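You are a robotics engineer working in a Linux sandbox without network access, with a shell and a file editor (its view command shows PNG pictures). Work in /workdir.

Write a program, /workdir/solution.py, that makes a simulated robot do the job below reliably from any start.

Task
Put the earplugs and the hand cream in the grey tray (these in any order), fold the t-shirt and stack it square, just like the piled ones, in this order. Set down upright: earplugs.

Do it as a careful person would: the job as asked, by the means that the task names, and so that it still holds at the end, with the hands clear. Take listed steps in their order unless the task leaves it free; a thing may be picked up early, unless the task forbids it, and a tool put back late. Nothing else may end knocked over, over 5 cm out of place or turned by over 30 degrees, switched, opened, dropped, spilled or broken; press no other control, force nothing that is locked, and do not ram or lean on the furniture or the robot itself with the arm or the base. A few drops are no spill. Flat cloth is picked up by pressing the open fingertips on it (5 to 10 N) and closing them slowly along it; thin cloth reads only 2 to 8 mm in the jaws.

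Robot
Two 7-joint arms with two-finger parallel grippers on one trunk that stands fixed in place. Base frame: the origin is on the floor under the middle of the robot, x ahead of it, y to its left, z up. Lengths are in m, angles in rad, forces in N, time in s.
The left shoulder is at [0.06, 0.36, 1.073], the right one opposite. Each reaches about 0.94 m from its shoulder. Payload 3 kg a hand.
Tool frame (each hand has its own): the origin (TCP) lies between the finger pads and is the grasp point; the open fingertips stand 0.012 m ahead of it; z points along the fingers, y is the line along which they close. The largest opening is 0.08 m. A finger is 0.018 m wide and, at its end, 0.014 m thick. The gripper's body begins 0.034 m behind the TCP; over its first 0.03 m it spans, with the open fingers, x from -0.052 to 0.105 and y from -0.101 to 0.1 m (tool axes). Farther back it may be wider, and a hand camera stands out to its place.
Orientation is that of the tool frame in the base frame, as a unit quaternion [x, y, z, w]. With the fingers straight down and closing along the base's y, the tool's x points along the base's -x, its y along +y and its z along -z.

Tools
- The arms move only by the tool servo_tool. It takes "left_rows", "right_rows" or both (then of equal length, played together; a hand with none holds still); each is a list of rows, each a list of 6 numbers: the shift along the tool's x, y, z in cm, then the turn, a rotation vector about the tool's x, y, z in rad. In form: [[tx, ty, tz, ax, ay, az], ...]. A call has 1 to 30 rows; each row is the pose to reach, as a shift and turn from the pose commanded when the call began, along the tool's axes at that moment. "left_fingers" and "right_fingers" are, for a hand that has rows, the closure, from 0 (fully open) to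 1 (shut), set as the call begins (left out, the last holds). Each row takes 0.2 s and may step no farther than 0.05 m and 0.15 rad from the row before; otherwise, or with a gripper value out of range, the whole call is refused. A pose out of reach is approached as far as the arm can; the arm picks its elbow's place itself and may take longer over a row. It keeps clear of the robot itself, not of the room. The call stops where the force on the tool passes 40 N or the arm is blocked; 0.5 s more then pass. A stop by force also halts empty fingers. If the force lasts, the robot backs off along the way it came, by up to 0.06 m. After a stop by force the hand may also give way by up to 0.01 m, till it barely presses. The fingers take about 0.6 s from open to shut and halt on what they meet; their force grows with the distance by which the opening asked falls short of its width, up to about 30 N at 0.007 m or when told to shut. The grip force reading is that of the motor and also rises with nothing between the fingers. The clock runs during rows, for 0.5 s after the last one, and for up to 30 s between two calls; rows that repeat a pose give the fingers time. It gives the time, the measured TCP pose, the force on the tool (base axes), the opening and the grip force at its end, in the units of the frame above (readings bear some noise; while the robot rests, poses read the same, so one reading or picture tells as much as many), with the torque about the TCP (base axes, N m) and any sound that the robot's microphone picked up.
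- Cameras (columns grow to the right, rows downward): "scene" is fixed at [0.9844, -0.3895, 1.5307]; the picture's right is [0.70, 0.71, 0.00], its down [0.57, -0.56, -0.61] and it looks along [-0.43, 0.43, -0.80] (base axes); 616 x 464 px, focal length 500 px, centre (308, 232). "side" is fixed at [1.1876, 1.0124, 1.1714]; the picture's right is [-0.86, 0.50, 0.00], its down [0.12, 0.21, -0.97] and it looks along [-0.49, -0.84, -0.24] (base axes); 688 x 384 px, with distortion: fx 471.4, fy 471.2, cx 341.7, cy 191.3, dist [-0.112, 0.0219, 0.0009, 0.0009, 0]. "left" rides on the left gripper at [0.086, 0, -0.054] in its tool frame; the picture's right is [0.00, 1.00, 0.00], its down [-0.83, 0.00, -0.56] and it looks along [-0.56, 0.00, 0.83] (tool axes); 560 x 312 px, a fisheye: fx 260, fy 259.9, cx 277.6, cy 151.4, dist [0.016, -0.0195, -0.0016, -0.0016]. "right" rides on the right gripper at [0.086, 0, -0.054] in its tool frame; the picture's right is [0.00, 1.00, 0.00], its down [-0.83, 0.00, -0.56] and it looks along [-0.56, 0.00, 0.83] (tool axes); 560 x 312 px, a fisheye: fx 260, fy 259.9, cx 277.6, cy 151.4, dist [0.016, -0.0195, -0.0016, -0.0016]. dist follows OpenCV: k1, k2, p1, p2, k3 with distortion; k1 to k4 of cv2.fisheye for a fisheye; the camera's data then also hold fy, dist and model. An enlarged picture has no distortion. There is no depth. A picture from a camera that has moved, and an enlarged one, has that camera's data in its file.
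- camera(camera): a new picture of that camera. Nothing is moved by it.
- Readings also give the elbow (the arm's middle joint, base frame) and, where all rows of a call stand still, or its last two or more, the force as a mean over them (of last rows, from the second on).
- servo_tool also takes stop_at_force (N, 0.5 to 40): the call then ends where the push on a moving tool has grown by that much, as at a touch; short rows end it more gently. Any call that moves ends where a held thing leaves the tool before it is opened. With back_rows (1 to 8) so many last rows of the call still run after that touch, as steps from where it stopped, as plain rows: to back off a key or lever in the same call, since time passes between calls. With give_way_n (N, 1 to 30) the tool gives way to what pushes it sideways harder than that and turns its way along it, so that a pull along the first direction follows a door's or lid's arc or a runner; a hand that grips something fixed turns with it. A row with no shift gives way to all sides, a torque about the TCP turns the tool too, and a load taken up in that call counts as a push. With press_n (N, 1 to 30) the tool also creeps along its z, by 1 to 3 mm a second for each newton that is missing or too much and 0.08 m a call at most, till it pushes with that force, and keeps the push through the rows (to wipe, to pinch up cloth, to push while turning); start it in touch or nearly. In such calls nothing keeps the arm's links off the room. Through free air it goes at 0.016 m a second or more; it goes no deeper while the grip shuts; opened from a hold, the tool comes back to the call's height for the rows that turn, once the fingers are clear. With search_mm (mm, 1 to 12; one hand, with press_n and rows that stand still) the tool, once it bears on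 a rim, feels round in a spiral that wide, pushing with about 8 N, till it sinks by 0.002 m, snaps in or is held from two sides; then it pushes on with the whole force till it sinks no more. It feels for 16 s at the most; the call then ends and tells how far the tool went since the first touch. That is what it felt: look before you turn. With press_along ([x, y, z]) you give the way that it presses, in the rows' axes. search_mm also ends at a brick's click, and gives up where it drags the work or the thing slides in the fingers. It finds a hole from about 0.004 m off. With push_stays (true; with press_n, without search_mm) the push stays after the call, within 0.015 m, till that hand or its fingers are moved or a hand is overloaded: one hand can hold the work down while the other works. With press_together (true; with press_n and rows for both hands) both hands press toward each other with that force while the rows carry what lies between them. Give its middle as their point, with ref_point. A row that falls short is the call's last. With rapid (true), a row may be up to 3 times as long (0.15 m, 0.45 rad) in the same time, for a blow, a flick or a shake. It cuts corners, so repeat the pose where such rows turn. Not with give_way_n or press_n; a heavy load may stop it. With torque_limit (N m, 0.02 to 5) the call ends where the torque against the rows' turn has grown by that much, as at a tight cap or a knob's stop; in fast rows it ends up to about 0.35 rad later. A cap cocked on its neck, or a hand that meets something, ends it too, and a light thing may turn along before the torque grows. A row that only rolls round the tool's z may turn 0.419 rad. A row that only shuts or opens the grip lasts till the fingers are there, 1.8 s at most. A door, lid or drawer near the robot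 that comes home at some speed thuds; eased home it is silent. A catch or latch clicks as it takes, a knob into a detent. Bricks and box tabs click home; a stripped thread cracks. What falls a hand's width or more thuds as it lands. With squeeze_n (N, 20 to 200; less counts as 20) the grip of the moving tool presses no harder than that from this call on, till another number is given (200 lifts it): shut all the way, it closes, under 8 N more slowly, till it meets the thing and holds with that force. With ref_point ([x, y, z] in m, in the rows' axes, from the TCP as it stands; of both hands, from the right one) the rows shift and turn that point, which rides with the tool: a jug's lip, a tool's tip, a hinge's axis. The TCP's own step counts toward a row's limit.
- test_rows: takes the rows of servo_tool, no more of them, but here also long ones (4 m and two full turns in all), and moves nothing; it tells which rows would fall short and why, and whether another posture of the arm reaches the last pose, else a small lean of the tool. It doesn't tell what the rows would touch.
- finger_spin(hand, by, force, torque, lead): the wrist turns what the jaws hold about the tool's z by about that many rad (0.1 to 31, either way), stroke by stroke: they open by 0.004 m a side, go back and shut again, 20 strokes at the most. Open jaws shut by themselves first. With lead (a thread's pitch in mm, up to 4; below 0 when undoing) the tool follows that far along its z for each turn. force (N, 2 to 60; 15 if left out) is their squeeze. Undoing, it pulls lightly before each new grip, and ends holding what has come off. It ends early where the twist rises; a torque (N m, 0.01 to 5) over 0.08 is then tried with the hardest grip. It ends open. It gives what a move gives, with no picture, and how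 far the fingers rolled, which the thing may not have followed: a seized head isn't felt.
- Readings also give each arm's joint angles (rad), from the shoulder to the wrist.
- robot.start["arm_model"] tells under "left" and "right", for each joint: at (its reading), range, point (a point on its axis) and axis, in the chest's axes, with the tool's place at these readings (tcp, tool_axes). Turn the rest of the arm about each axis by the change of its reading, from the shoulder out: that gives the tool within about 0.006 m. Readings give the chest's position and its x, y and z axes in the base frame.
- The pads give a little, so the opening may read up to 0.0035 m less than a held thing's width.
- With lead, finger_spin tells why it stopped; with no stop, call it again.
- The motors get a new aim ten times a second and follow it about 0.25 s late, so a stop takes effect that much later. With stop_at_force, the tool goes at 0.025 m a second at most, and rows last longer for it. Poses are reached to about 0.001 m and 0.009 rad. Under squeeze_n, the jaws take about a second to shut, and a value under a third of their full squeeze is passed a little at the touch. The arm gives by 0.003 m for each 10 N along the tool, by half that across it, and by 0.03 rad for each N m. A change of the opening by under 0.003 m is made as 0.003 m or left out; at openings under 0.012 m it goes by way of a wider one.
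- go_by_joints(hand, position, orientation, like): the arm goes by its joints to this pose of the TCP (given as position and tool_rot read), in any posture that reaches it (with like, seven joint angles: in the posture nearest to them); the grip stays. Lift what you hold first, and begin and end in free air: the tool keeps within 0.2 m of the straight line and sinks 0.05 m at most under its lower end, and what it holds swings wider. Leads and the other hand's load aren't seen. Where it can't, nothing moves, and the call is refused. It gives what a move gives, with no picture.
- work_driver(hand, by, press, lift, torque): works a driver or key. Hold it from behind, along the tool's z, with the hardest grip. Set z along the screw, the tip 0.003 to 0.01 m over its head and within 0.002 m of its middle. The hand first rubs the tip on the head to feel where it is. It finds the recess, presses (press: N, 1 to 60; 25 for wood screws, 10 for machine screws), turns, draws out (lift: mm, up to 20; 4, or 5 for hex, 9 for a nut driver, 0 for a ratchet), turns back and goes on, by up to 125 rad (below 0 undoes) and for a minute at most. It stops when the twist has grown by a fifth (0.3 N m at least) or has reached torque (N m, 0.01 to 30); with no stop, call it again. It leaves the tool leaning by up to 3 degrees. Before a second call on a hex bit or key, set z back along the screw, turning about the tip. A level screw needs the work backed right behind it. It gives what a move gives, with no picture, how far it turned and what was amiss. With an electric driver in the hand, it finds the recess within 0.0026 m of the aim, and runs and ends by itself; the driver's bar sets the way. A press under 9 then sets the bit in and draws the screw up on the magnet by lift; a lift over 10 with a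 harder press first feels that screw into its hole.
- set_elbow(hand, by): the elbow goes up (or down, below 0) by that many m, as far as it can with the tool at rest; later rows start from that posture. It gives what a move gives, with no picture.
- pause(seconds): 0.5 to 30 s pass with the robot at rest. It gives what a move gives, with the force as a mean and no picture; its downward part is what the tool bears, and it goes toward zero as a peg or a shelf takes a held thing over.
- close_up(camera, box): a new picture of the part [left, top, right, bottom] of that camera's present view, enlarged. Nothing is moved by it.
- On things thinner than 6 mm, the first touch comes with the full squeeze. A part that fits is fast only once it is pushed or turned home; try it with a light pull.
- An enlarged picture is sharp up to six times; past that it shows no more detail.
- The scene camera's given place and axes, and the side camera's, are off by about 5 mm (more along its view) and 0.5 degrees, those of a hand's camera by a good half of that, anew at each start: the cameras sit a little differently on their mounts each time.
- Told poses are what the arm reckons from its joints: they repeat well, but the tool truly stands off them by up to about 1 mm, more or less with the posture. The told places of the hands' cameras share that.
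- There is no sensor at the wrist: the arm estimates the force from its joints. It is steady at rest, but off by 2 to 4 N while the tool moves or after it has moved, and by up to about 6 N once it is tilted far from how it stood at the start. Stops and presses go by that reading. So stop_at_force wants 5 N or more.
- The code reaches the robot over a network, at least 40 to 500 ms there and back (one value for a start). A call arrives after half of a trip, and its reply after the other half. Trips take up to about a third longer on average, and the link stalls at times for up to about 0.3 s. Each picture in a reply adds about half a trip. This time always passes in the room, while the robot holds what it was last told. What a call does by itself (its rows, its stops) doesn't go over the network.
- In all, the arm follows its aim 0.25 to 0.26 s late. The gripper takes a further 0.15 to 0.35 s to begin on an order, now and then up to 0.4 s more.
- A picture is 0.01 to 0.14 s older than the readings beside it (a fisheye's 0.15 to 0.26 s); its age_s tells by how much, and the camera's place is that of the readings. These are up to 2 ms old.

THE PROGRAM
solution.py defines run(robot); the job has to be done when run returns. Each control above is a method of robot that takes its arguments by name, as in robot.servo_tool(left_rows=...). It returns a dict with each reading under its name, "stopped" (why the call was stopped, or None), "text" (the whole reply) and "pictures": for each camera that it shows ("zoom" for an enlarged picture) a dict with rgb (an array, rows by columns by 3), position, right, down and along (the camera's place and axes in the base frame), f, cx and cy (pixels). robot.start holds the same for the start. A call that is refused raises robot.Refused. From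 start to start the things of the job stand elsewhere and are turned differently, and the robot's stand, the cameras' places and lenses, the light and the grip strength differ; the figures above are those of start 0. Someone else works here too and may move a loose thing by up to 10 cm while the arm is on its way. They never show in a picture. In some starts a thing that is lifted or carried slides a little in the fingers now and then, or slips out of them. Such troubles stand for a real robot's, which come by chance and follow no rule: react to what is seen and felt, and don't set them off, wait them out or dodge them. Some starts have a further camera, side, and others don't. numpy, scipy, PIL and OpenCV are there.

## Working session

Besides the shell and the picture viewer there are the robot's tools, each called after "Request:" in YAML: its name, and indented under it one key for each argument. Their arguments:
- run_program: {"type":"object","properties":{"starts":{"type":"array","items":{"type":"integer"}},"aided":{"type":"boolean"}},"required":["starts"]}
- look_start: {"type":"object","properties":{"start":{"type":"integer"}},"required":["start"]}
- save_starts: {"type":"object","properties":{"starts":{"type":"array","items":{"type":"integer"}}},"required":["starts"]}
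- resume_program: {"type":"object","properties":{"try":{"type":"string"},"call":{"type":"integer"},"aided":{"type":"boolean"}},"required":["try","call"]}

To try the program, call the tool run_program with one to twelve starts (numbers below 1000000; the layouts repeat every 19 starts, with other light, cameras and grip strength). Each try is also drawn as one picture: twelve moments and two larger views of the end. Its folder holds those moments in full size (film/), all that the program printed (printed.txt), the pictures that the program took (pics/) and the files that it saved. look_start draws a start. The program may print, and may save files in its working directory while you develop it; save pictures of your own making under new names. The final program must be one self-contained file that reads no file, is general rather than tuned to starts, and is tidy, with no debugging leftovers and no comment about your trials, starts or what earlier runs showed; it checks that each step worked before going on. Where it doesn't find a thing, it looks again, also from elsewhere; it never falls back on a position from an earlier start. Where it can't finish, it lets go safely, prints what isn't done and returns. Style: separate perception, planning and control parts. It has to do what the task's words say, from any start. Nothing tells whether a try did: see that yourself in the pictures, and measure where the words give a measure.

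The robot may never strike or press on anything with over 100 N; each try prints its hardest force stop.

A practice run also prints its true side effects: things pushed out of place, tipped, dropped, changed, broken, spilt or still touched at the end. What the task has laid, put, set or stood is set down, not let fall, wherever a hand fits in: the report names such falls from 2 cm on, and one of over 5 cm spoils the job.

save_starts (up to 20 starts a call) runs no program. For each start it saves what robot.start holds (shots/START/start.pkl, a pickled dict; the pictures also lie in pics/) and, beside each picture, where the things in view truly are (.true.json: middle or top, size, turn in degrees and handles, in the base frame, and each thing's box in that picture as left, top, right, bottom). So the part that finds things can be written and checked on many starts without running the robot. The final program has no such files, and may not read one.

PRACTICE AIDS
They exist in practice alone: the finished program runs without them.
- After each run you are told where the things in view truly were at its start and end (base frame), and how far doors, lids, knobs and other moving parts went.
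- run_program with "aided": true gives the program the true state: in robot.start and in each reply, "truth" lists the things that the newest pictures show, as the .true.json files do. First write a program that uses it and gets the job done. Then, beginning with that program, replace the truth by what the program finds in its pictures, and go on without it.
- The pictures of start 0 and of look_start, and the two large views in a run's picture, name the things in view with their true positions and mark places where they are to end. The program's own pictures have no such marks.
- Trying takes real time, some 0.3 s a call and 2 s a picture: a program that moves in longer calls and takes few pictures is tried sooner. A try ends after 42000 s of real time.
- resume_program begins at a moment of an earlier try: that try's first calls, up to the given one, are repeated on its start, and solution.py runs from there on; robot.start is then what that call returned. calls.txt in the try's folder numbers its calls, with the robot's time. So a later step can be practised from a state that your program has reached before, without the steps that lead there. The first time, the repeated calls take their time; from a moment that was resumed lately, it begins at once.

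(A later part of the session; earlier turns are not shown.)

View /workdir/v/o.png

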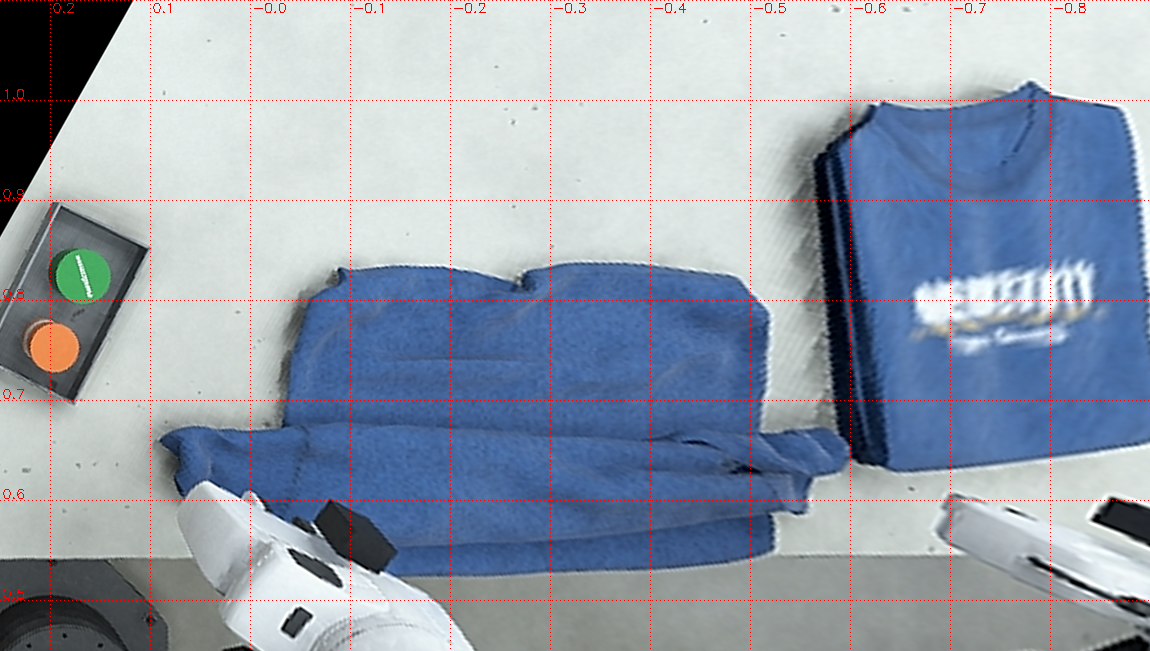

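```bash
cd /workdir; ls; ls dev runs; cat dev/lib0.py
```

```text
dev
pics
runs
shots
solution.py
start0
v
dev:
e1.py
e2.py
e3.py
e4.py
e5.py
e6.py
e7.py
geo.py
lib0.py
m.py
mock.py
o.py
p.sh

runs:
002_start3
003_start3
004_start3
005_start3
006_start3
007_start3
008_start3
009_start3
import numpy as np, cv2, time
from scipy.spatial.transform import Rotation as Rot, Slerp
TABLE=0.74
SH={'left':np.array([0.06,0.36,1.073]),'right':np.array([0.06,-0.36,1.073])}
DOWN=np.array([[-1.,0,0],[0,1,0],[0,0,-1]])
def rz(a): return Rot.from_euler('z',a).as_matrix()
def ori(yaw=0.,tilt=0.,toward=None):
    """yaw deg of the hand about the vertical; fingers lean by tilt deg toward azimuth `toward` (default: yaw)"""
    t=np.radians(yaw if toward is None else toward)
    ax=np.array([np.sin(t),-np.cos(t),0])
    return Rot.from_rotvec(ax*np.radians(tilt)).as_matrix()@rz(np.radians(yaw))@DOWN
def LOG(*a):
    with open('log.txt','a') as f: print(*a,file=f)
class Bot:
    def __init__(s,robot):
        s.r=robot; s.last=robot.start; s.cmd={}; s.n=0; s.tag=''
        for h in SH: s.sync(h)
    def meas(s,h): return np.array(s.last[h+'_position'],float),Rot.from_quat(s.last[h+'_tool_rot']).as_matrix()
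    def sync(s,h): s.cmd[h]=s.meas(h)
    def log(s,tag,rep):
        s.n+=1; f=lambda v,n=3:','.join(f'{x:.{n}f}' for x in v)
        o=f"[{s.n}] {tag} t={rep.get('time_s')} w={time.time()%100000:.0f}"
        for h in SH:
            if h+'_position' in rep: o+=f" | {h[0]} {f(rep[h+'_position'])} F{f(rep[h+'_ft_force'],0)} o{rep[h+'_opening']*1000:.1f} g{rep[h+'_grip_force']:.0f}"
        if rep.get('stopped'): o+=' STOP '+str(rep['stopped'])[:90]
        for t in rep.get('truth') or []:
            if 'neck' in t and not(tag.startswith(('cam','zoom')) and s.tag.startswith(('cam','zoom'))): o+=f"\n      T hem {f(t['own_corners'][0])} {f(t['own_corners'][1])} cuff {f(t['own_corners'][2])} {f(t['own_corners'][3])} neck {f(t['neck'])} top {t['top_z']} open {t['lies_open']}"
        s.tag=tag; LOG(o)
    def path(s,h,way,step=0.04,turn=0.12):
        p,R=s.cmd[h]; out=[]
        for q,Q in way:
            q=p if q is None else np.array(q,float); Q=R if Q is None else Q
            rv=Rot.from_matrix(R.T@Q).as_rotvec()
            n=max(1,int(np.ceil(max(np.linalg.norm(q-p)/step,np.linalg.norm(rv)/turn))))
            out+=[(p+(q-p)*k/n,R@Rot.from_rotvec(rv*k/n).as_matrix()) for k in range(1,n+1)]
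            p,R=q,Q
        return out
    def play(s,tracks,fingers=None,tag='move',**kw):
        n=max(len(t) for t in tracks.values())
        tracks={h:t+[t[-1]]*(n-len(t)) for h,t in tracks.items()}
        for i in range(0,n,30):
            a=dict(kw)
            for h,t in tracks.items():
                p,R=s.cmd[h]
                a[h+'_rows']=[[float(v) for v in np.r_[100*R.T@(q-p),Rot.from_matrix(R.T@Q).as_rotvec()]] for q,Q in t[i:i+30]]
                if fingers and h in fingers: a[h+'_fingers']=float(fingers[h])
            rep=s.r.servo_tool(**a); s.last=rep; s.log(tag,rep)
            for h,t in tracks.items():
                s.cmd[h]=t[i:i+30][-1]
                p,R=s.meas(h); e=np.linalg.norm(p-s.cmd[h][0]); ea=Rot.from_matrix(R.T@s.cmd[h][1]).magnitude()
                if rep['stopped'] or 'press_n' in kw or e>0.012 or ea>0.06:
                    if 'press_n' not in kw and not rep['stopped']: LOG(f'   {h} off by {e:.4f} {ea:.3f}', rep[h+'_joint angles'],rep['text'].split('chest axes')[-1].split('\n',1)[-1][:300])
                    if e>0.03 and not rep['stopped']: raise RuntimeError('fell short')
                    s.sync(h)
            if rep['stopped']: break
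        return rep
    def go(s,h,*way,f=None,step=0.04,turn=0.12,**kw):
        return s.play({h:s.path(h,way,step,turn)},None if f is None else {h:f},**kw)
    def go2(s,*way,step=0.04,turn=0.12,fingers=None,**kw):
        cur=dict(s.cmd); tr={h:[] for h in SH}
        for w in way:
            n=1; seg={}
            for h,(q,Q) in zip(('left','right'),w):
                p,R=cur[h]; q=p if q is None else np.array(q,float); Q=R if Q is None else Q
                rv=Rot.from_matrix(R.T@Q).as_rotvec(); seg[h]=(p,R,q,rv); cur[h]=(q,Q)
                n=max(n,int(np.ceil(max(np.linalg.norm(q-p)/step,np.linalg.norm(rv)/turn))))
            for h,(p,R,q,rv) in seg.items():
                tr[h]+=[(p+(q-p)*k/n,R@Rot.from_rotvec(rv*k/n).as_matrix()) for k in range(1,n+1)]
        return s.play(tr,fingers,**kw)
    def grip(s,h,f,n=3,**kw): return s.play({h:[s.cmd[h]]*n},{h:f},tag=f'grip{f}',**kw)
    def cam(s,c):
        rep=s.r.camera(camera=c); s.log('cam '+c,rep); return rep['pictures'][c]
    def zoom(s,c,box):
        rep=s.r.close_up(camera=c,box=[int(v) for v in box]); s.log('zoom '+c,rep); return rep['pictures']['zoom']
def thing(rep,name):
    return [t for t in rep['truth'] if t['name']==name and 'centre' in t][0]
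def radial(h,p):
    d=np.array(p[:2])-SH[h][:2]; return np.degrees(np.arctan2(d[1],d[0]))
def pinch(b,h,p,R,opening=0.05,press=7,z0=0.80,tip=0.012):
    f=1-opening/0.08
    b.go(h,((p[0],p[1],z0),R),f=f)
    b.go(h,((p[0],p[1],TABLE),None),stop_at_force=6,step=0.01)
    R=b.cmd[h][1]
    along=[float(v) for v in R.T@np.array([0,0,-1.])]
    r=b.grip(h,f,n=3,press_n=press,press_along=along)
    r=b.grip(h,1,n=6,press_n=press,press_along=along,squeeze_n=200)
    return r
def project(c,P):
    P=np.asarray(P,float); d=P-c['position']
    x=d@c['right']; y=d@c['down']; z=d@c['along']
    fy=c.get('fy',c['f']); m=c.get('model')
    if m=='fisheye':
        r=np.hypot(x,y)+1e-12; t=np.arctan2(r,z); k=c['dist']
        td=t*(1+k[0]*t**2+k[1]*t**4+k[2]*t**6+k[3]*t**8); u,v=x/r*td,y/r*td
    else: u,v=x/z,y/z
    return np.stack([c['cx']+c['f']*u,c['cy']+fy*v],-1)
def zoomat(b,cam,pic,P,half):
    u,v=project(pic,P); h,w=pic['rgb'].shape[:2]
    u=np.clip(u,half,w-half); v=np.clip(v,half,h-half)
    return b.zoom(cam,[u-half,v-half,u+half,v+half])
def tcp_h(R):
    t=np.arccos(np.clip(-R[2,2],-1,1)); return 0.012*np.cos(t)+0.009*np.sin(t)
def pinch2(b,spec,press=7,above=0.05,thick=0.004):
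    """spec: hand -> (xy, R, opening); xy is where the fingertips meet the table"""
    tr={}; fi={}
    for h,(p,R,o) in spec.items():
        P=np.array([p[0],p[1],TABLE+thick+tcp_h(R)]); P[:2]-=0.012*R[:2,2]
        tr[h]=b.path(h,[(P+[0,0,above],R)],0.048,0.14); fi[h]=1-o/0.08; spec[h]=(P,R,o)
    n=max(len(t) for t in tr.values())
    for h,(P,R,o) in spec.items():
        tr[h]=tr[h]+[tr[h][-1]]*(n-len(tr[h]))+[(P+[0,0,above*k],R) for k in (0.4,0.1,0)]
    b.play(tr,fi,tag='approach')
    b.play({h:[b.cmd[h]]*3 for h in spec},None,tag='press',press_n=press)
    return b.play({h:[b.cmd[h]]*3 for h in spec},{h:1 for h in spec},tag='close',press_n=press)
def seg2(b,keys):
    """keys: list of (rows, (pl,Rl),(pr,Rr))"""
    cur=dict(b.cmd); tr={h:[] for h in SH}
    for n,*w in keys:
        for h,(q,Q) in zip(('left','right'),w):
            p,R=cur[h]; q=p if q is None else np.array(q,float); Q=R if Q is None else Q
            rv=Rot.from_matrix(R.T@Q).as_rotvec(); cur[h]=(q,Q)
            tr[h]+=[(p+(q-p)*k/n,R@Rot.from_rotvec(rv*k/n).as_matrix()) for k in range(1,n+1)]
    return tr
def wrist_dist(h,p,tilt):
    d=np.array(p,float)-SH[h]; r=np.hypot(d[0],d[1]); t=np.radians(tilt)
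    return np.hypot(r-0.2104*np.sin(t)-0.088*np.cos(t), d[2]+0.2104*np.cos(t)-0.088*np.sin(t))
def need_tilt(h,p,lo=0,lim=0.69):
    ts=np.arange(lo,100,1.); w=wrist_dist(h,p,ts); ok=np.nonzero(w<=lim)[0]
    if w.min()>0.716: print('   UNREACHABLE',h,np.round(p,3),round(w.min(),3))
    return ts[ok[0]] if len(ok) else ts[np.argmin(np.abs(w-w.min()-0.002)+(ts>ts[np.argmin(w)]))]
def auto(h,p,yaw=None,lo=0,lim=0.69):
    a=radial(h,p); return ori(a if yaw is None else yaw,need_tilt(h,p,lo,lim),a)
def ease(n,kind):
    s=np.arange(1,n+1)/n
    return {'l':s,'s':0.5-0.5*np.cos(np.pi*s),'i':1-np.cos(np.pi*s/2),'o':np.sin(np.pi*s/2)}[kind]
def keys2(b,keys):
    """keys: (rows, kind, {hand:(p,R)})"""
    hs=list(keys[0][2]); cur=dict(b.cmd); tr={h:[] for h in hs}
    for n,kind,w in keys:
        for h in hs:
            q,Q=w[h]; p,R=cur[h]; q=p if q is None else np.array(q,float); Q=R if Q is None else Q
            rv=Rot.from_matrix(R.T@Q).as_rotvec(); cur[h]=(q,Q)
            tr[h]+=[(p+(q-p)*s,R@Rot.from_rotvec(rv*s).as_matrix()) for s in ease(n,kind)]
    return tr
def fly(b,keys,fingers=None,**kw):
    tr=keys2(b,keys); fast=False
    for h,t in tr.items():
        t=[b.cmd[h]]+t
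        for (p,R),(q,Q) in zip(t,t[1:]):
            fast|=np.linalg.norm(q-p)>0.0495 or Rot.from_matrix(R.T@Q).magnitude()>0.148
    if fast: kw['rapid']=True
    return b.play(tr,fingers,**kw)
def bar(x,z,w,c,lo=0,yl=None,yr=None):
    l,r=(x,c+w,z),(x,c-w,z)
    return {'left':(l,auto('left',l,yl,lo)),'right':(r,auto('right',r,yr,lo))}
def truth(b,cam='scene'):
    rep=b.r.camera(camera=cam); b.log('cam '+cam,rep); return thing(rep,'work t-shirt')
def release(b,hands,opening=0.03,up=0.07):
    return fly(b,[(3,'l',{h:(None,None) for h in hands}),(2,'l',{h:(b.cmd[h][0]+[0,0,up],None) for h in hands})],{h:1-opening/0.08 for h in hands},tag='release')
```

```bash
cd /workdir; cat dev/mock.py; cat dev/geo.py; cat dev/e5.py; cat dev/e7.py; cat dev/m.py dev/o.py dev/p.sh
```

```text
"""Kinematic dry run: follows rows with a numeric IK, flags reach, row limits and low gripper bodies."""
import numpy as np, pickle, sys, runpy
from scipy.spatial.transform import Rotation as Rot
class Refused(Exception): pass
class Kin:
    def __init__(s,m):
        s.at=np.array(m['at']); s.pt=np.array(m['point'])+[0,0,1.073]; s.ax=np.array(m['axis']); s.ax/=np.linalg.norm(s.ax,axis=1)[:,None]
        s.tcp=np.array(m['tcp'])+[0,0,1.073]; s.R=np.array(m['tool_axes']).T; s.rng=np.array(m['range'])
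    def fk(s,q):
        R=np.eye(3); t=np.zeros(3); P=[]; A=[]
        for i in range(7):
            P.append(R@s.pt[i]+t); A.append(R@s.ax[i])
            Q=Rot.from_rotvec(s.ax[i]*(q[i]-s.at[i])).as_matrix()
            t=R@(s.pt[i]-Q@s.pt[i])+t; R=R@Q
        p=R@s.tcp+t; P=np.array(P); A=np.array(A)
        return p,R@s.R,np.vstack([np.cross(A,p-P).T,A.T]),P
    def ik(s,q,p,R):
        q=q.copy()
        for it in range(60):
            a,B,J,_=s.fk(q); e=np.r_[p-a,0.3*Rot.from_matrix(R@B.T).as_rotvec()]; J=J*np.r_[1,1,1,.3,.3,.3][:,None]
            if np.abs(e).max()<2e-4: break
            for _ in range(3):
                dq=J.T@np.linalg.solve(J@J.T+1e-4*np.eye(6),e)
                bad=((q+dq<s.rng[:,0])|(q+dq>s.rng[:,1]))&(np.abs(J).sum(0)>0)
                if not bad.any(): break
                J=J*~bad
            q=np.clip(q+dq*min(1,0.3/max(np.abs(dq).max(),1e-9)),s.rng[:,0],s.rng[:,1])
        a,B,_,_=s.fk(q)
        return q,np.linalg.norm(p-a),Rot.from_matrix(R@B.T).magnitude()
BODY=np.array([[x,y,z] for x,ys in((-0.03,(-.1,.1)),(0.03,(-.1,.1)),(-0.052,(-.02,.02)),(0.105,(-.02,.02))) for y in ys for z in(-0.034,-0.064)])
class Mock:
    Refused=Refused
    def __init__(s,start=3,poses=None,truth=None,verbose=True):
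        s.start=pickle.load(open(f'/workdir/shots/{start}/start.pkl','rb')); s.truth=truth; s.t=0; s.n=0; s.verbose=verbose
        s.k={h:Kin(s.start['arm_model'][h]) for h in('left','right')}; s.q={h:s.k[h].at.copy() for h in s.k}
        s.pose={h:s.k[h].fk(s.q[h])[:2] for h in s.k}; s.open={h:0.08 for h in s.k}
        for h,(p,R) in (poses or {}).items():
            p0,R0=s.pose[h]; rv=Rot.from_matrix(R0.T@R).as_rotvec()
            for k in np.linspace(0,1,20): s.q[h]=s.k[h].ik(s.q[h],p0+(np.array(p)-p0)*k,R0@Rot.from_rotvec(rv*k).as_matrix())[0]
            s.pose[h]=(np.array(p,float),R)
        s.start=dict(s.start,**{k:v for k,v in s.reply().items() if k!='pictures'}); s.pics=s.start['pictures']
    def reply(s):
        r={'stopped':None,'text':'time_s','time_s':round(s.t,1),'pictures':{},'truth':s.truth}
        for h,(p,R) in s.pose.items():
            r.update({h+'_position':list(np.round(p,4)),h+'_tool_rot':list(Rot.from_matrix(R).as_quat()),h+'_ft_force':[0,0,0],h+'_opening':s.open[h],h+'_grip_force':30,h+'_joint angles':list(np.round(s.q[h],3))})
        return r
    def servo_tool(s,**a):
        s.n+=1; k=3 if a.get('rapid') else 1; n=max(len(a.get(h+'_rows',[])) for h in s.k); base=dict(s.pose); warn={}
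        assert 1<=n<=30
        for i in range(n):
            for h in s.k:
                if h+'_rows' not in a: continue
                r=np.array(a[h+'_rows'][i]); p0,R0=base[h]; p=p0+R0@r[:3]/100; R=R0@Rot.from_rotvec(r[3:]).as_matrix()
                d=np.linalg.norm(p-s.pose[h][0]); an=Rot.from_matrix(s.pose[h][1].T@R).magnitude()
                if d>0.05*k or an>0.15*k: raise Refused(f'call {s.n} {h} row {i+1} step {d:.3f} {an:.3f}')
                q,e,ea=s.k[h].ik(s.q[h],p,R)
                if e>0.002 or ea>0.01: warn[h+' short']=f'row {i+1} {np.round(p,3)} by {e:.3f} {ea:.3f} q={np.round(q,2)}'
                elif np.abs(q-s.q[h]).max()>0.42: warn[h+' fast']=f'row {i+1} dq={np.round(q-s.q[h],2)}'
                elif np.minimum(q-s.k[h].rng[:,0],s.k[h].rng[:,1]-q).min()<0.05: warn[h+' limit']=f'row {i+1} q={np.round(q,2)}'
                B=p+BODY@R.T; B=B[B[:,0]>0.54]
                if len(B) and B[:,2].min()<0.755: warn[h+' low']=f'row {i+1} {np.round(B[B[:,2].argmin()],3)}'
                s.q[h]=q; s.pose[h]=(p,R)
            Bl,Br=[np.vstack([s.pose[h][0]+BODY@s.pose[h][1].T,s.k[h].fk(s.q[h])[3][4:]]) for h in s.k]
            d=np.linalg.norm(Bl[:,None]-Br[None],axis=2).min()
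            if d<0.09: warn['close']=f'row {i+1} {d:.3f}'
        for h in s.k:
            if h+'_fingers' in a: s.open[h]=max(0.08*(1-a[h+'_fingers']),0.0035)
        s.t+=0.2*n+0.7
        for w,v in warn.items(): print(f'MOCK call {s.n}: {w}: {v}')
        return s.reply()
    def camera(s,camera): return dict(s.reply(),pictures={camera:s.pics[camera]})
    def close_up(s,camera,box): return dict(s.reply(),pictures={'zoom':s.pics[camera]})
    def pause(s,seconds): s.t+=seconds; return s.reply()
import numpy as np, cv2, json, pickle
def load(path):
    c=json.load(open(path+'.json')); c={k:(np.array(v) if isinstance(v,list) else v) for k,v in c.items()}
    c['rgb']=cv2.imread(path+'.png')[:,:,::-1].copy(); return c
def project(c,P):
    P=np.asarray(P,float); d=P-c['position']
    x=d@c['right']; y=d@c['down']; z=d@c['along']
    fy=c.get('fy',c['f']); m=c.get('model')
    if m=='fisheye':
        r=np.hypot(x,y)+1e-12; t=np.arctan2(r,z); k=c['dist']
        td=t*(1+k[0]*t**2+k[1]*t**4+k[2]*t**6+k[3]*t**8)
        u,v=x/r*td,y/r*td; u=np.where(t<1.25,u,1e3)
    else:
        u,v=x/z,y/z
        if m=='radial':
            k1,k2,p1,p2,k3=c['dist']; r2=u*u+v*v; s=1+k1*r2+k2*r2**2+k3*r2**3
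            u,v=u*s+2*p1*u*v+p2*(r2+2*u*u), v*s+p1*(r2+2*v*v)+2*p2*u*v
            u=np.where(r2<1.5,u,1e3)
        u=np.where(z>0,u,1e3)
    return np.stack([c['cx']+c['f']*u,c['cy']+fy*v],-1)
def rays(c,uv):
    uv=np.asarray(uv,float); u=(uv[...,0]-c['cx'])/c['f']; v=(uv[...,1]-c['cy'])/c.get('fy',c['f']); m=c.get('model')
    if m=='fisheye':
        td=np.hypot(u,v)+1e-12; t=td.copy(); k=c['dist']
        for _ in range(20): t=td/(1+k[0]*t**2+k[1]*t**4+k[2]*t**6+k[3]*t**8)
        x,y,z=u/td*np.sin(t),v/td*np.sin(t),np.cos(t)
    else:
        x,y=u.copy(),v.copy()
        if m=='radial':
            k1,k2,p1,p2,k3=c['dist']
            for _ in range(20):
                r2=x*x+y*y; s=1+k1*r2+k2*r2**2+k3*r2**3
                x,y=(u-2*p1*x*y-p2*(r2+2*x*x))/s,(v-p1*(r2+2*y*y)-2*p2*x*y)/s
        z=np.ones_like(x)
    d=x[...,None]*c['right']+y[...,None]*c['down']+z[...,None]*c['along']
    return d/np.linalg.norm(d,axis=-1,keepdims=True)
def onplane(c,uv,z):
    d=rays(c,uv); return c['position']+d*((z-c['position'][2])/d[...,2])[...,None]
def ortho(c,z=0.74,xr=(0.4,1.3),yr=(-1.1,0.7),res=0.001,grid=True):
    # as the robot sees it: x up, y left
    xs=np.arange(xr[1],xr[0],-res); ys=np.arange(yr[1],yr[0],-res)
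    X,Y=np.meshgrid(xs,ys,indexing='ij'); uv=project(c,np.stack([X,Y,X*0+z],-1)).astype(np.float32)
    im=cv2.remap(c['rgb'][:,:,::-1].copy(),uv[...,0],uv[...,1],cv2.INTER_CUBIC)
    if grid: drawgrid(im,xr,yr,res)
    return im
def drawgrid(im,xr,yr,res):
    for x in np.arange(np.ceil(xr[0]*10)/10,xr[1],0.1):
        r=int(round((xr[1]-x)/res)); im[r:r+1,::4]=(0,0,255); cv2.putText(im,f'{x:.1f}',(2,r-2),0,0.45,(0,0,255),1)
    for y in np.arange(np.ceil(yr[0]*10)/10,yr[1],0.1):
        r=int(round((yr[1]-y)/res)); im[::4,r:r+1]=(0,0,255); cv2.putText(im,f'{y:.1f}',(r+2,12),0,0.45,(0,0,255),1)
import glob
def pic(run,n): return load(glob.glob(f'/workdir/runs/{run}_*/pics/{n}*.png')[0][:-4])
def tri(obs):
    A=np.zeros((3,3)); b=np.zeros(3)
    for c,uv in obs:
        d=rays(c,uv); M=np.eye(3)-np.outer(d,d); A+=M; b+=M@c['position']
    return np.linalg.solve(A,b)
def run(robot):
    b=Bot(robot)
    b.play({'left':b.path('left',[((0.55,0.1,0.95),ori(-45,12))],0.048)},{'left':0.5},squeeze_n=200)
    pinch2(b,{'right':((0.672,-0.328),ori(-12,0),0.04)},thick=0.008)
    b.go('right',((0.68,-0.37,0.85),ori(-12,30,toward=80)),step=0.048)
    pinch2(b,{'left':((0.606,-0.238),ori(-40,15),0.04)})
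    b.go2((((0.62,-0.12,1.0),ori(-35,30)),((0.66,-0.42,1.0),ori(10,30))),
          (((0.66,0.02,1.3),ori(-25,55)),((0.66,-0.5,1.3),ori(0,55))),
          (((0.70,0.10,1.52),ori(-20,80)),((0.70,-0.58,1.52),ori(-5,80))),step=0.048)
    b.cam('scene'); b.cam('side')
    b.go2((((0.70,0.13,1.52),None),((0.70,-0.61,1.52),None)),step=0.01)
    b.cam('scene'); b.cam('side'); b.cam('left'); b.cam('right')
def run(robot):
    b=Bot(robot)
    c=-0.235
    fly(b,[(7,'s',bar(0.82,1.27,0.355,c,50)),(2,'l',bar(0.82,1.27,0.355,c,50)),(7,'i',bar(0.58,1.0,0.35,c,30)),(2,'l',bar(0.56,0.92,0.34,c,25)),(4,'o',bar(0.64,0.79,0.29,c,15))])
    release(b,SH,up=0.1)
    t=truth(b)
    K=sorted([np.array(k[:2]) for k in t['own_corners'][:2]],key=lambda k:-k[1])
    L=K[0]+[-0.012,-0.02]; R=K[1]+[-0.012,0.02]
    pinch2(b,{'left':(L,auto('left',[*L,0.756],lim=0.705),0.03),'right':(R,auto('right',[*R,0.756],lim=0.705),0.03)})
    b.cam('left'); b.cam('right')
    w=np.linalg.norm(L-R)/2-0.005; c=-0.23
    fly(b,[(6,'i',bar(0.72,1.1,w,c,30)),(6,'o',bar(0.68,1.48,w,c,60)),(3,'l',bar(0.68,1.48,w,c,60))])
    truth(b); b.cam('side')
    fly(b,[(4,'s',bar(0.84,1.44,w,c,60)),(6,'l',bar(0.62,1.15,w,c,35)),(4,'l',bar(0.76,0.98,w,c,25)),(6,'o',bar(0.565,0.765,w,c,10))])
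    release(b,SH,up=0.1)
    fly(b,[(5,'s',{'left':((0.62,0.0,1.12),ori(0,0)),'right':((0.62,-0.4,1.12),ori(0,0))})],{'left':0,'right':0})
    b.cam('scene'); b.cam('left'); b.cam('right')
#!/usr/bin/env python3
# montage: m.py run cols [files or all]
import sys,glob,cv2,numpy as np,os
run=glob.glob(f'/workdir/runs/{sys.argv[1]}_*')[0]; cols=int(sys.argv[2])
sel=sys.argv[3:]
W=int(os.environ.get('W',600))
if sel==['film']: fs=sorted(glob.glob(run+'/film/*.png'))
elif not sel: fs=[f for f in sorted(glob.glob(run+'/pics/*.png')) if '/000_' not in f]
elif ':' in sel[0]:
    a,b=sel[0].split(':'); fs=[f for f in sorted(glob.glob(run+'/pics/*.png')) if '/000_' not in f][int(a or 0):int(b) if b else None]
else: fs=sum([sorted(glob.glob(run+f'/pics/{s}*.png') or glob.glob(run+f'/{s}*.png')) for s in sel],[])
ims=[]
for f in fs:
    i=cv2.imread(f); i=cv2.resize(i,(W,int(i.shape[0]*W/i.shape[1])),interpolation=cv2.INTER_AREA if i.shape[1]>W else cv2.INTER_CUBIC)
    cv2.putText(i,os.path.basename(f)[:-4],(4,18),0,0.6,(0,0,0),3); cv2.putText(i,os.path.basename(f)[:-4],(4,18),0,0.6,(0,255,255),1); ims.append(i)
rows=[]
for k in range(0,len(ims),cols):
    r=ims[k:k+cols]; h=max(i.shape[0] for i in r); row=np.zeros((h,W*cols,3),np.uint8)
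    for j,i in enumerate(r): row[:i.shape[0],j*W:(j+1)*W]=i
    rows.append(row)
cv2.imwrite('/workdir/v/m.png',np.vstack(rows)); print(len(ims))
#!/usr/bin/env python3
# o.py run pic[,z] ... : top-down views
import sys,os; sys.path.insert(0,'/workdir/dev')
from geo import *
xr=eval(os.environ.get('X','0.45,1.1')); yr=eval(os.environ.get('Y','-0.9,0.25')); res=float(os.environ.get('R',0.001))
ims=[ortho(pic(sys.argv[1],a.split(',')[0]),z=float((a+',0.742').split(',')[1]),xr=xr,yr=yr,res=res) for a in sys.argv[2:]]
cv2.imwrite('/workdir/v/o.png',np.hstack(ims) if os.environ.get('H') else np.vstack(ims))
#!/bin/bash
d=$(ls -d /workdir/runs/$1_*); cat $(find $d -name log.txt) | cut -c1-${2:-200}; tail -3 $d/printed.txt
```

View /workdir/start0/pics/000_scene.png

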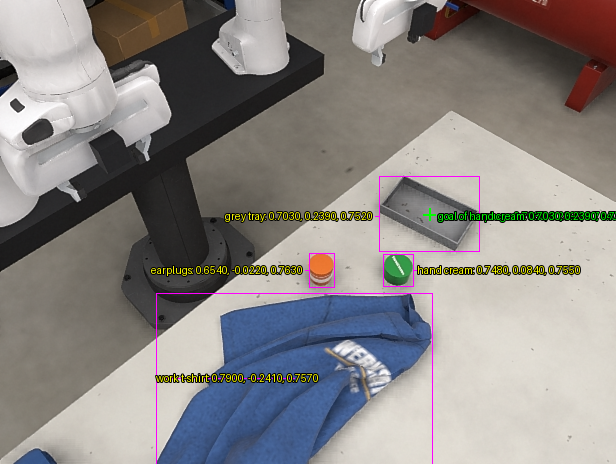

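```bash
cd /workdir; ls start0/pics shots/3/pics runs/00{4,7,8,9}_start3/pics; cat shots/3/pics/000_side.true.json 2>/dev/null | head -100; cat runs/009_start3/calls.txt | tail -20
```

```text
runs/004_start3/pics:
000_left.json
000_left.png
000_right.json
000_right.png
000_scene.json
000_scene.png
000_side.json
000_side.png
017_scene.json
017_scene.png
024_left.json
024_left.png
026_left.json
026_left.png
027_scene.json
027_scene.png
029_scene.json
029_scene.png

runs/007_start3/pics:
019_scene.json
019_scene.png
032_scene.json
032_scene.png
033_side.json
033_side.png
035_scene.json
035_scene.png
036_side.json
036_side.png
037_left.json
037_left.png
038_right.json
038_right.png

runs/008_start3/pics:
038_scene.json
038_scene.png
039_side.json
039_side.png

runs/009_start3/pics:
040_scene.json
040_scene.png
045_left.json
045_left.png
046_right.json
046_right.png
048_scene.json
048_scene.png
049_side.json
049_side.png

shots/3/pics:
000_left.json
000_left.png
000_left.true.json
000_right.json
000_right.png
000_right.true.json
000_scene.json
000_scene.png
000_scene.true.json
000_side.json
000_side.png
000_side.true.json

start0/pics:
000_left.json
000_left.png
000_right.json
000_right.png
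000_scene.json
000_scene.png
000_side.json
000_side.png
{"time_s": 0.0, "things": [{"name": "earplugs", "centre": [0.603, -0.047, 0.763], "size": [0.045, 0.045, 0.047], "yaw": -114.0, "tilt": 0, "foot_top_z": [0.74, 0.787], "box": [341, 217, 358, 240]}, {"name": "grey tray", "top": [0.799, 0.187, 0.744], "size": [0.088, 0.158], "yaw": -117.0}, {"name": "hand cream", "centre": [0.71, 0.01, 0.755], "size": [0.052, 0.052, 0.03], "yaw": 18.0, "tilt": 0, "foot_top_z": [0.74, 0.77], "box": [299, 232, 321, 251]}, {"name": "work t-shirt", "centre": [0.79, -0.291, 0.757], "corners": [[0.93, -0.49, 0.742], [0.865, -0.019, 0.749], [0.688, -0.095, 0.741], [0.742, -0.522, 0.749]], "top_z": 0.814, "own_corners": [[0.758, -0.438, 0.742], [0.78, -0.432, 0.741], [0.596, -0.231, 0.741], [0.687, -0.324, 0.746]], "lies_open": 0.32, "neck": [0.854, -0.038, 0.746], "box": [223, 183, 341, 248]}, {"name": "grey tray", "centre": [0.799, 0.187, 0.752], "size": [0.1, 0.17, 0.025], "yaw": -117.0, "tilt": 0, "foot_top_z": [0.74, 0.765], "box": [227, 255, 324, 295]}]}19 41.5 s servo_tool
20 42.6 s servo_tool
21 48.6 s servo_tool
22 52.9 s servo_tool
23 53.0 s camera
24 53.1 s camera
25 55.0 s servo_tool
26 59.9 s servo_tool
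27 62.0 s servo_tool
28 62.0 s camera
29 64.4 s servo_tool
30 65.5 s servo_tool
31 71.5 s servo_tool
32 71.5 s camera
33 71.6 s camera
34 75.2 s servo_tool
35 75.2 s camera
36 75.3 s camera
37 77.8 s servo_tool
38 80.8 s servo_tool
```

View /workdir/start0/pics/000_side.png

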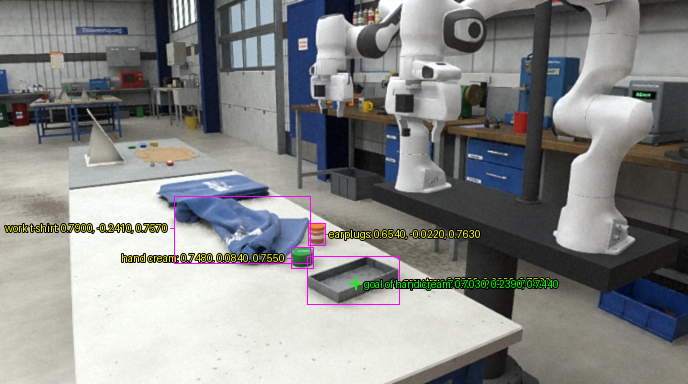

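```bash
cd /workdir; python3 - <<'E'
import cv2,numpy as np
fs=['runs/007_start3/pics/035_scene.png','runs/007_start3/pics/036_side.png','runs/008_start3/pics/038_scene.png','runs/009_start3/pics/040_scene.png','runs/009_start3/pics/048_scene.png','runs/009_start3/pics/049_side.png']
ims=[]
for f in fs:
    i=cv2.imread(f); s=464/i.shape[0]; i=cv2.resize(i,None,fx=s,fy=s)
    if i.shape[1]>616: o=(i.shape[1]-616)//2; i=i[:,o:o+616]
    ims.append(i)
cv2.imwrite('v/m.png',np.vstack([np.hstack(ims[:3]),np.hstack(ims[3:])]))
E
ls runs/009_start3 runs/009_start3/film; cat dev/e2.py
```

```text
runs/009_start3:
calls.txt
film
film.png
pics
printed.txt
solution.py

runs/009_start3/film:
00_53s.png
01_60s.png
02_60s.png
03_62s.png
04_62s.png
05_71s.png
06_71s.png
07_75s.png
08_75s.png
09_81s.png
10_81s.png
11_81s.png
def jars(b):
    s=b.r.start
    tr=thing(s,'grey tray'); c=np.array(tr['centre']); a=tr['yaw']+90; ax=np.array([np.cos(np.radians(a)),np.sin(np.radians(a)),0])
    for name,off,yaw,zg in(('hand cream',0.03,a+90,0.762),('earplugs',-0.042,a,0.778)):
        p=np.array(thing(s,name)['centre']); R=ori(yaw)
        b.go('left',((p[0],p[1],0.86),R),((p[0],p[1],zg),R),f=0)
        b.grip('left',1,n=5,squeeze_n=20)
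        q=c+ax*off
        b.go('left',((p[0],p[1],0.85),R),((q[0],q[1],0.85),R),((q[0],q[1],zg+0.012),R))
        b.go('left',((q[0],q[1],zg),R),stop_at_force=5,step=0.005)
        b.grip('left',1-(b.last['left_opening']+0.01)/0.08)
        b.go('left',((q[0],q[1],0.88),R))
def run(robot):
    b=Bot(robot)
    jars(b)
    b.cam('scene')
    A=np.array([0.612,-0.226]); B=np.array([0.697,-0.305])
    pinch(b,'left',A,ori(-45,12))
    b.cam('left')
    b.go('left',((0.6,-0.1,0.82),ori(-45,0)),step=0.03)
    b.cam('left'); b.cam('scene')
    b.go('left',((0.58,0.05,0.82),ori(-45,0)),step=0.03)
    b.cam('scene')
```

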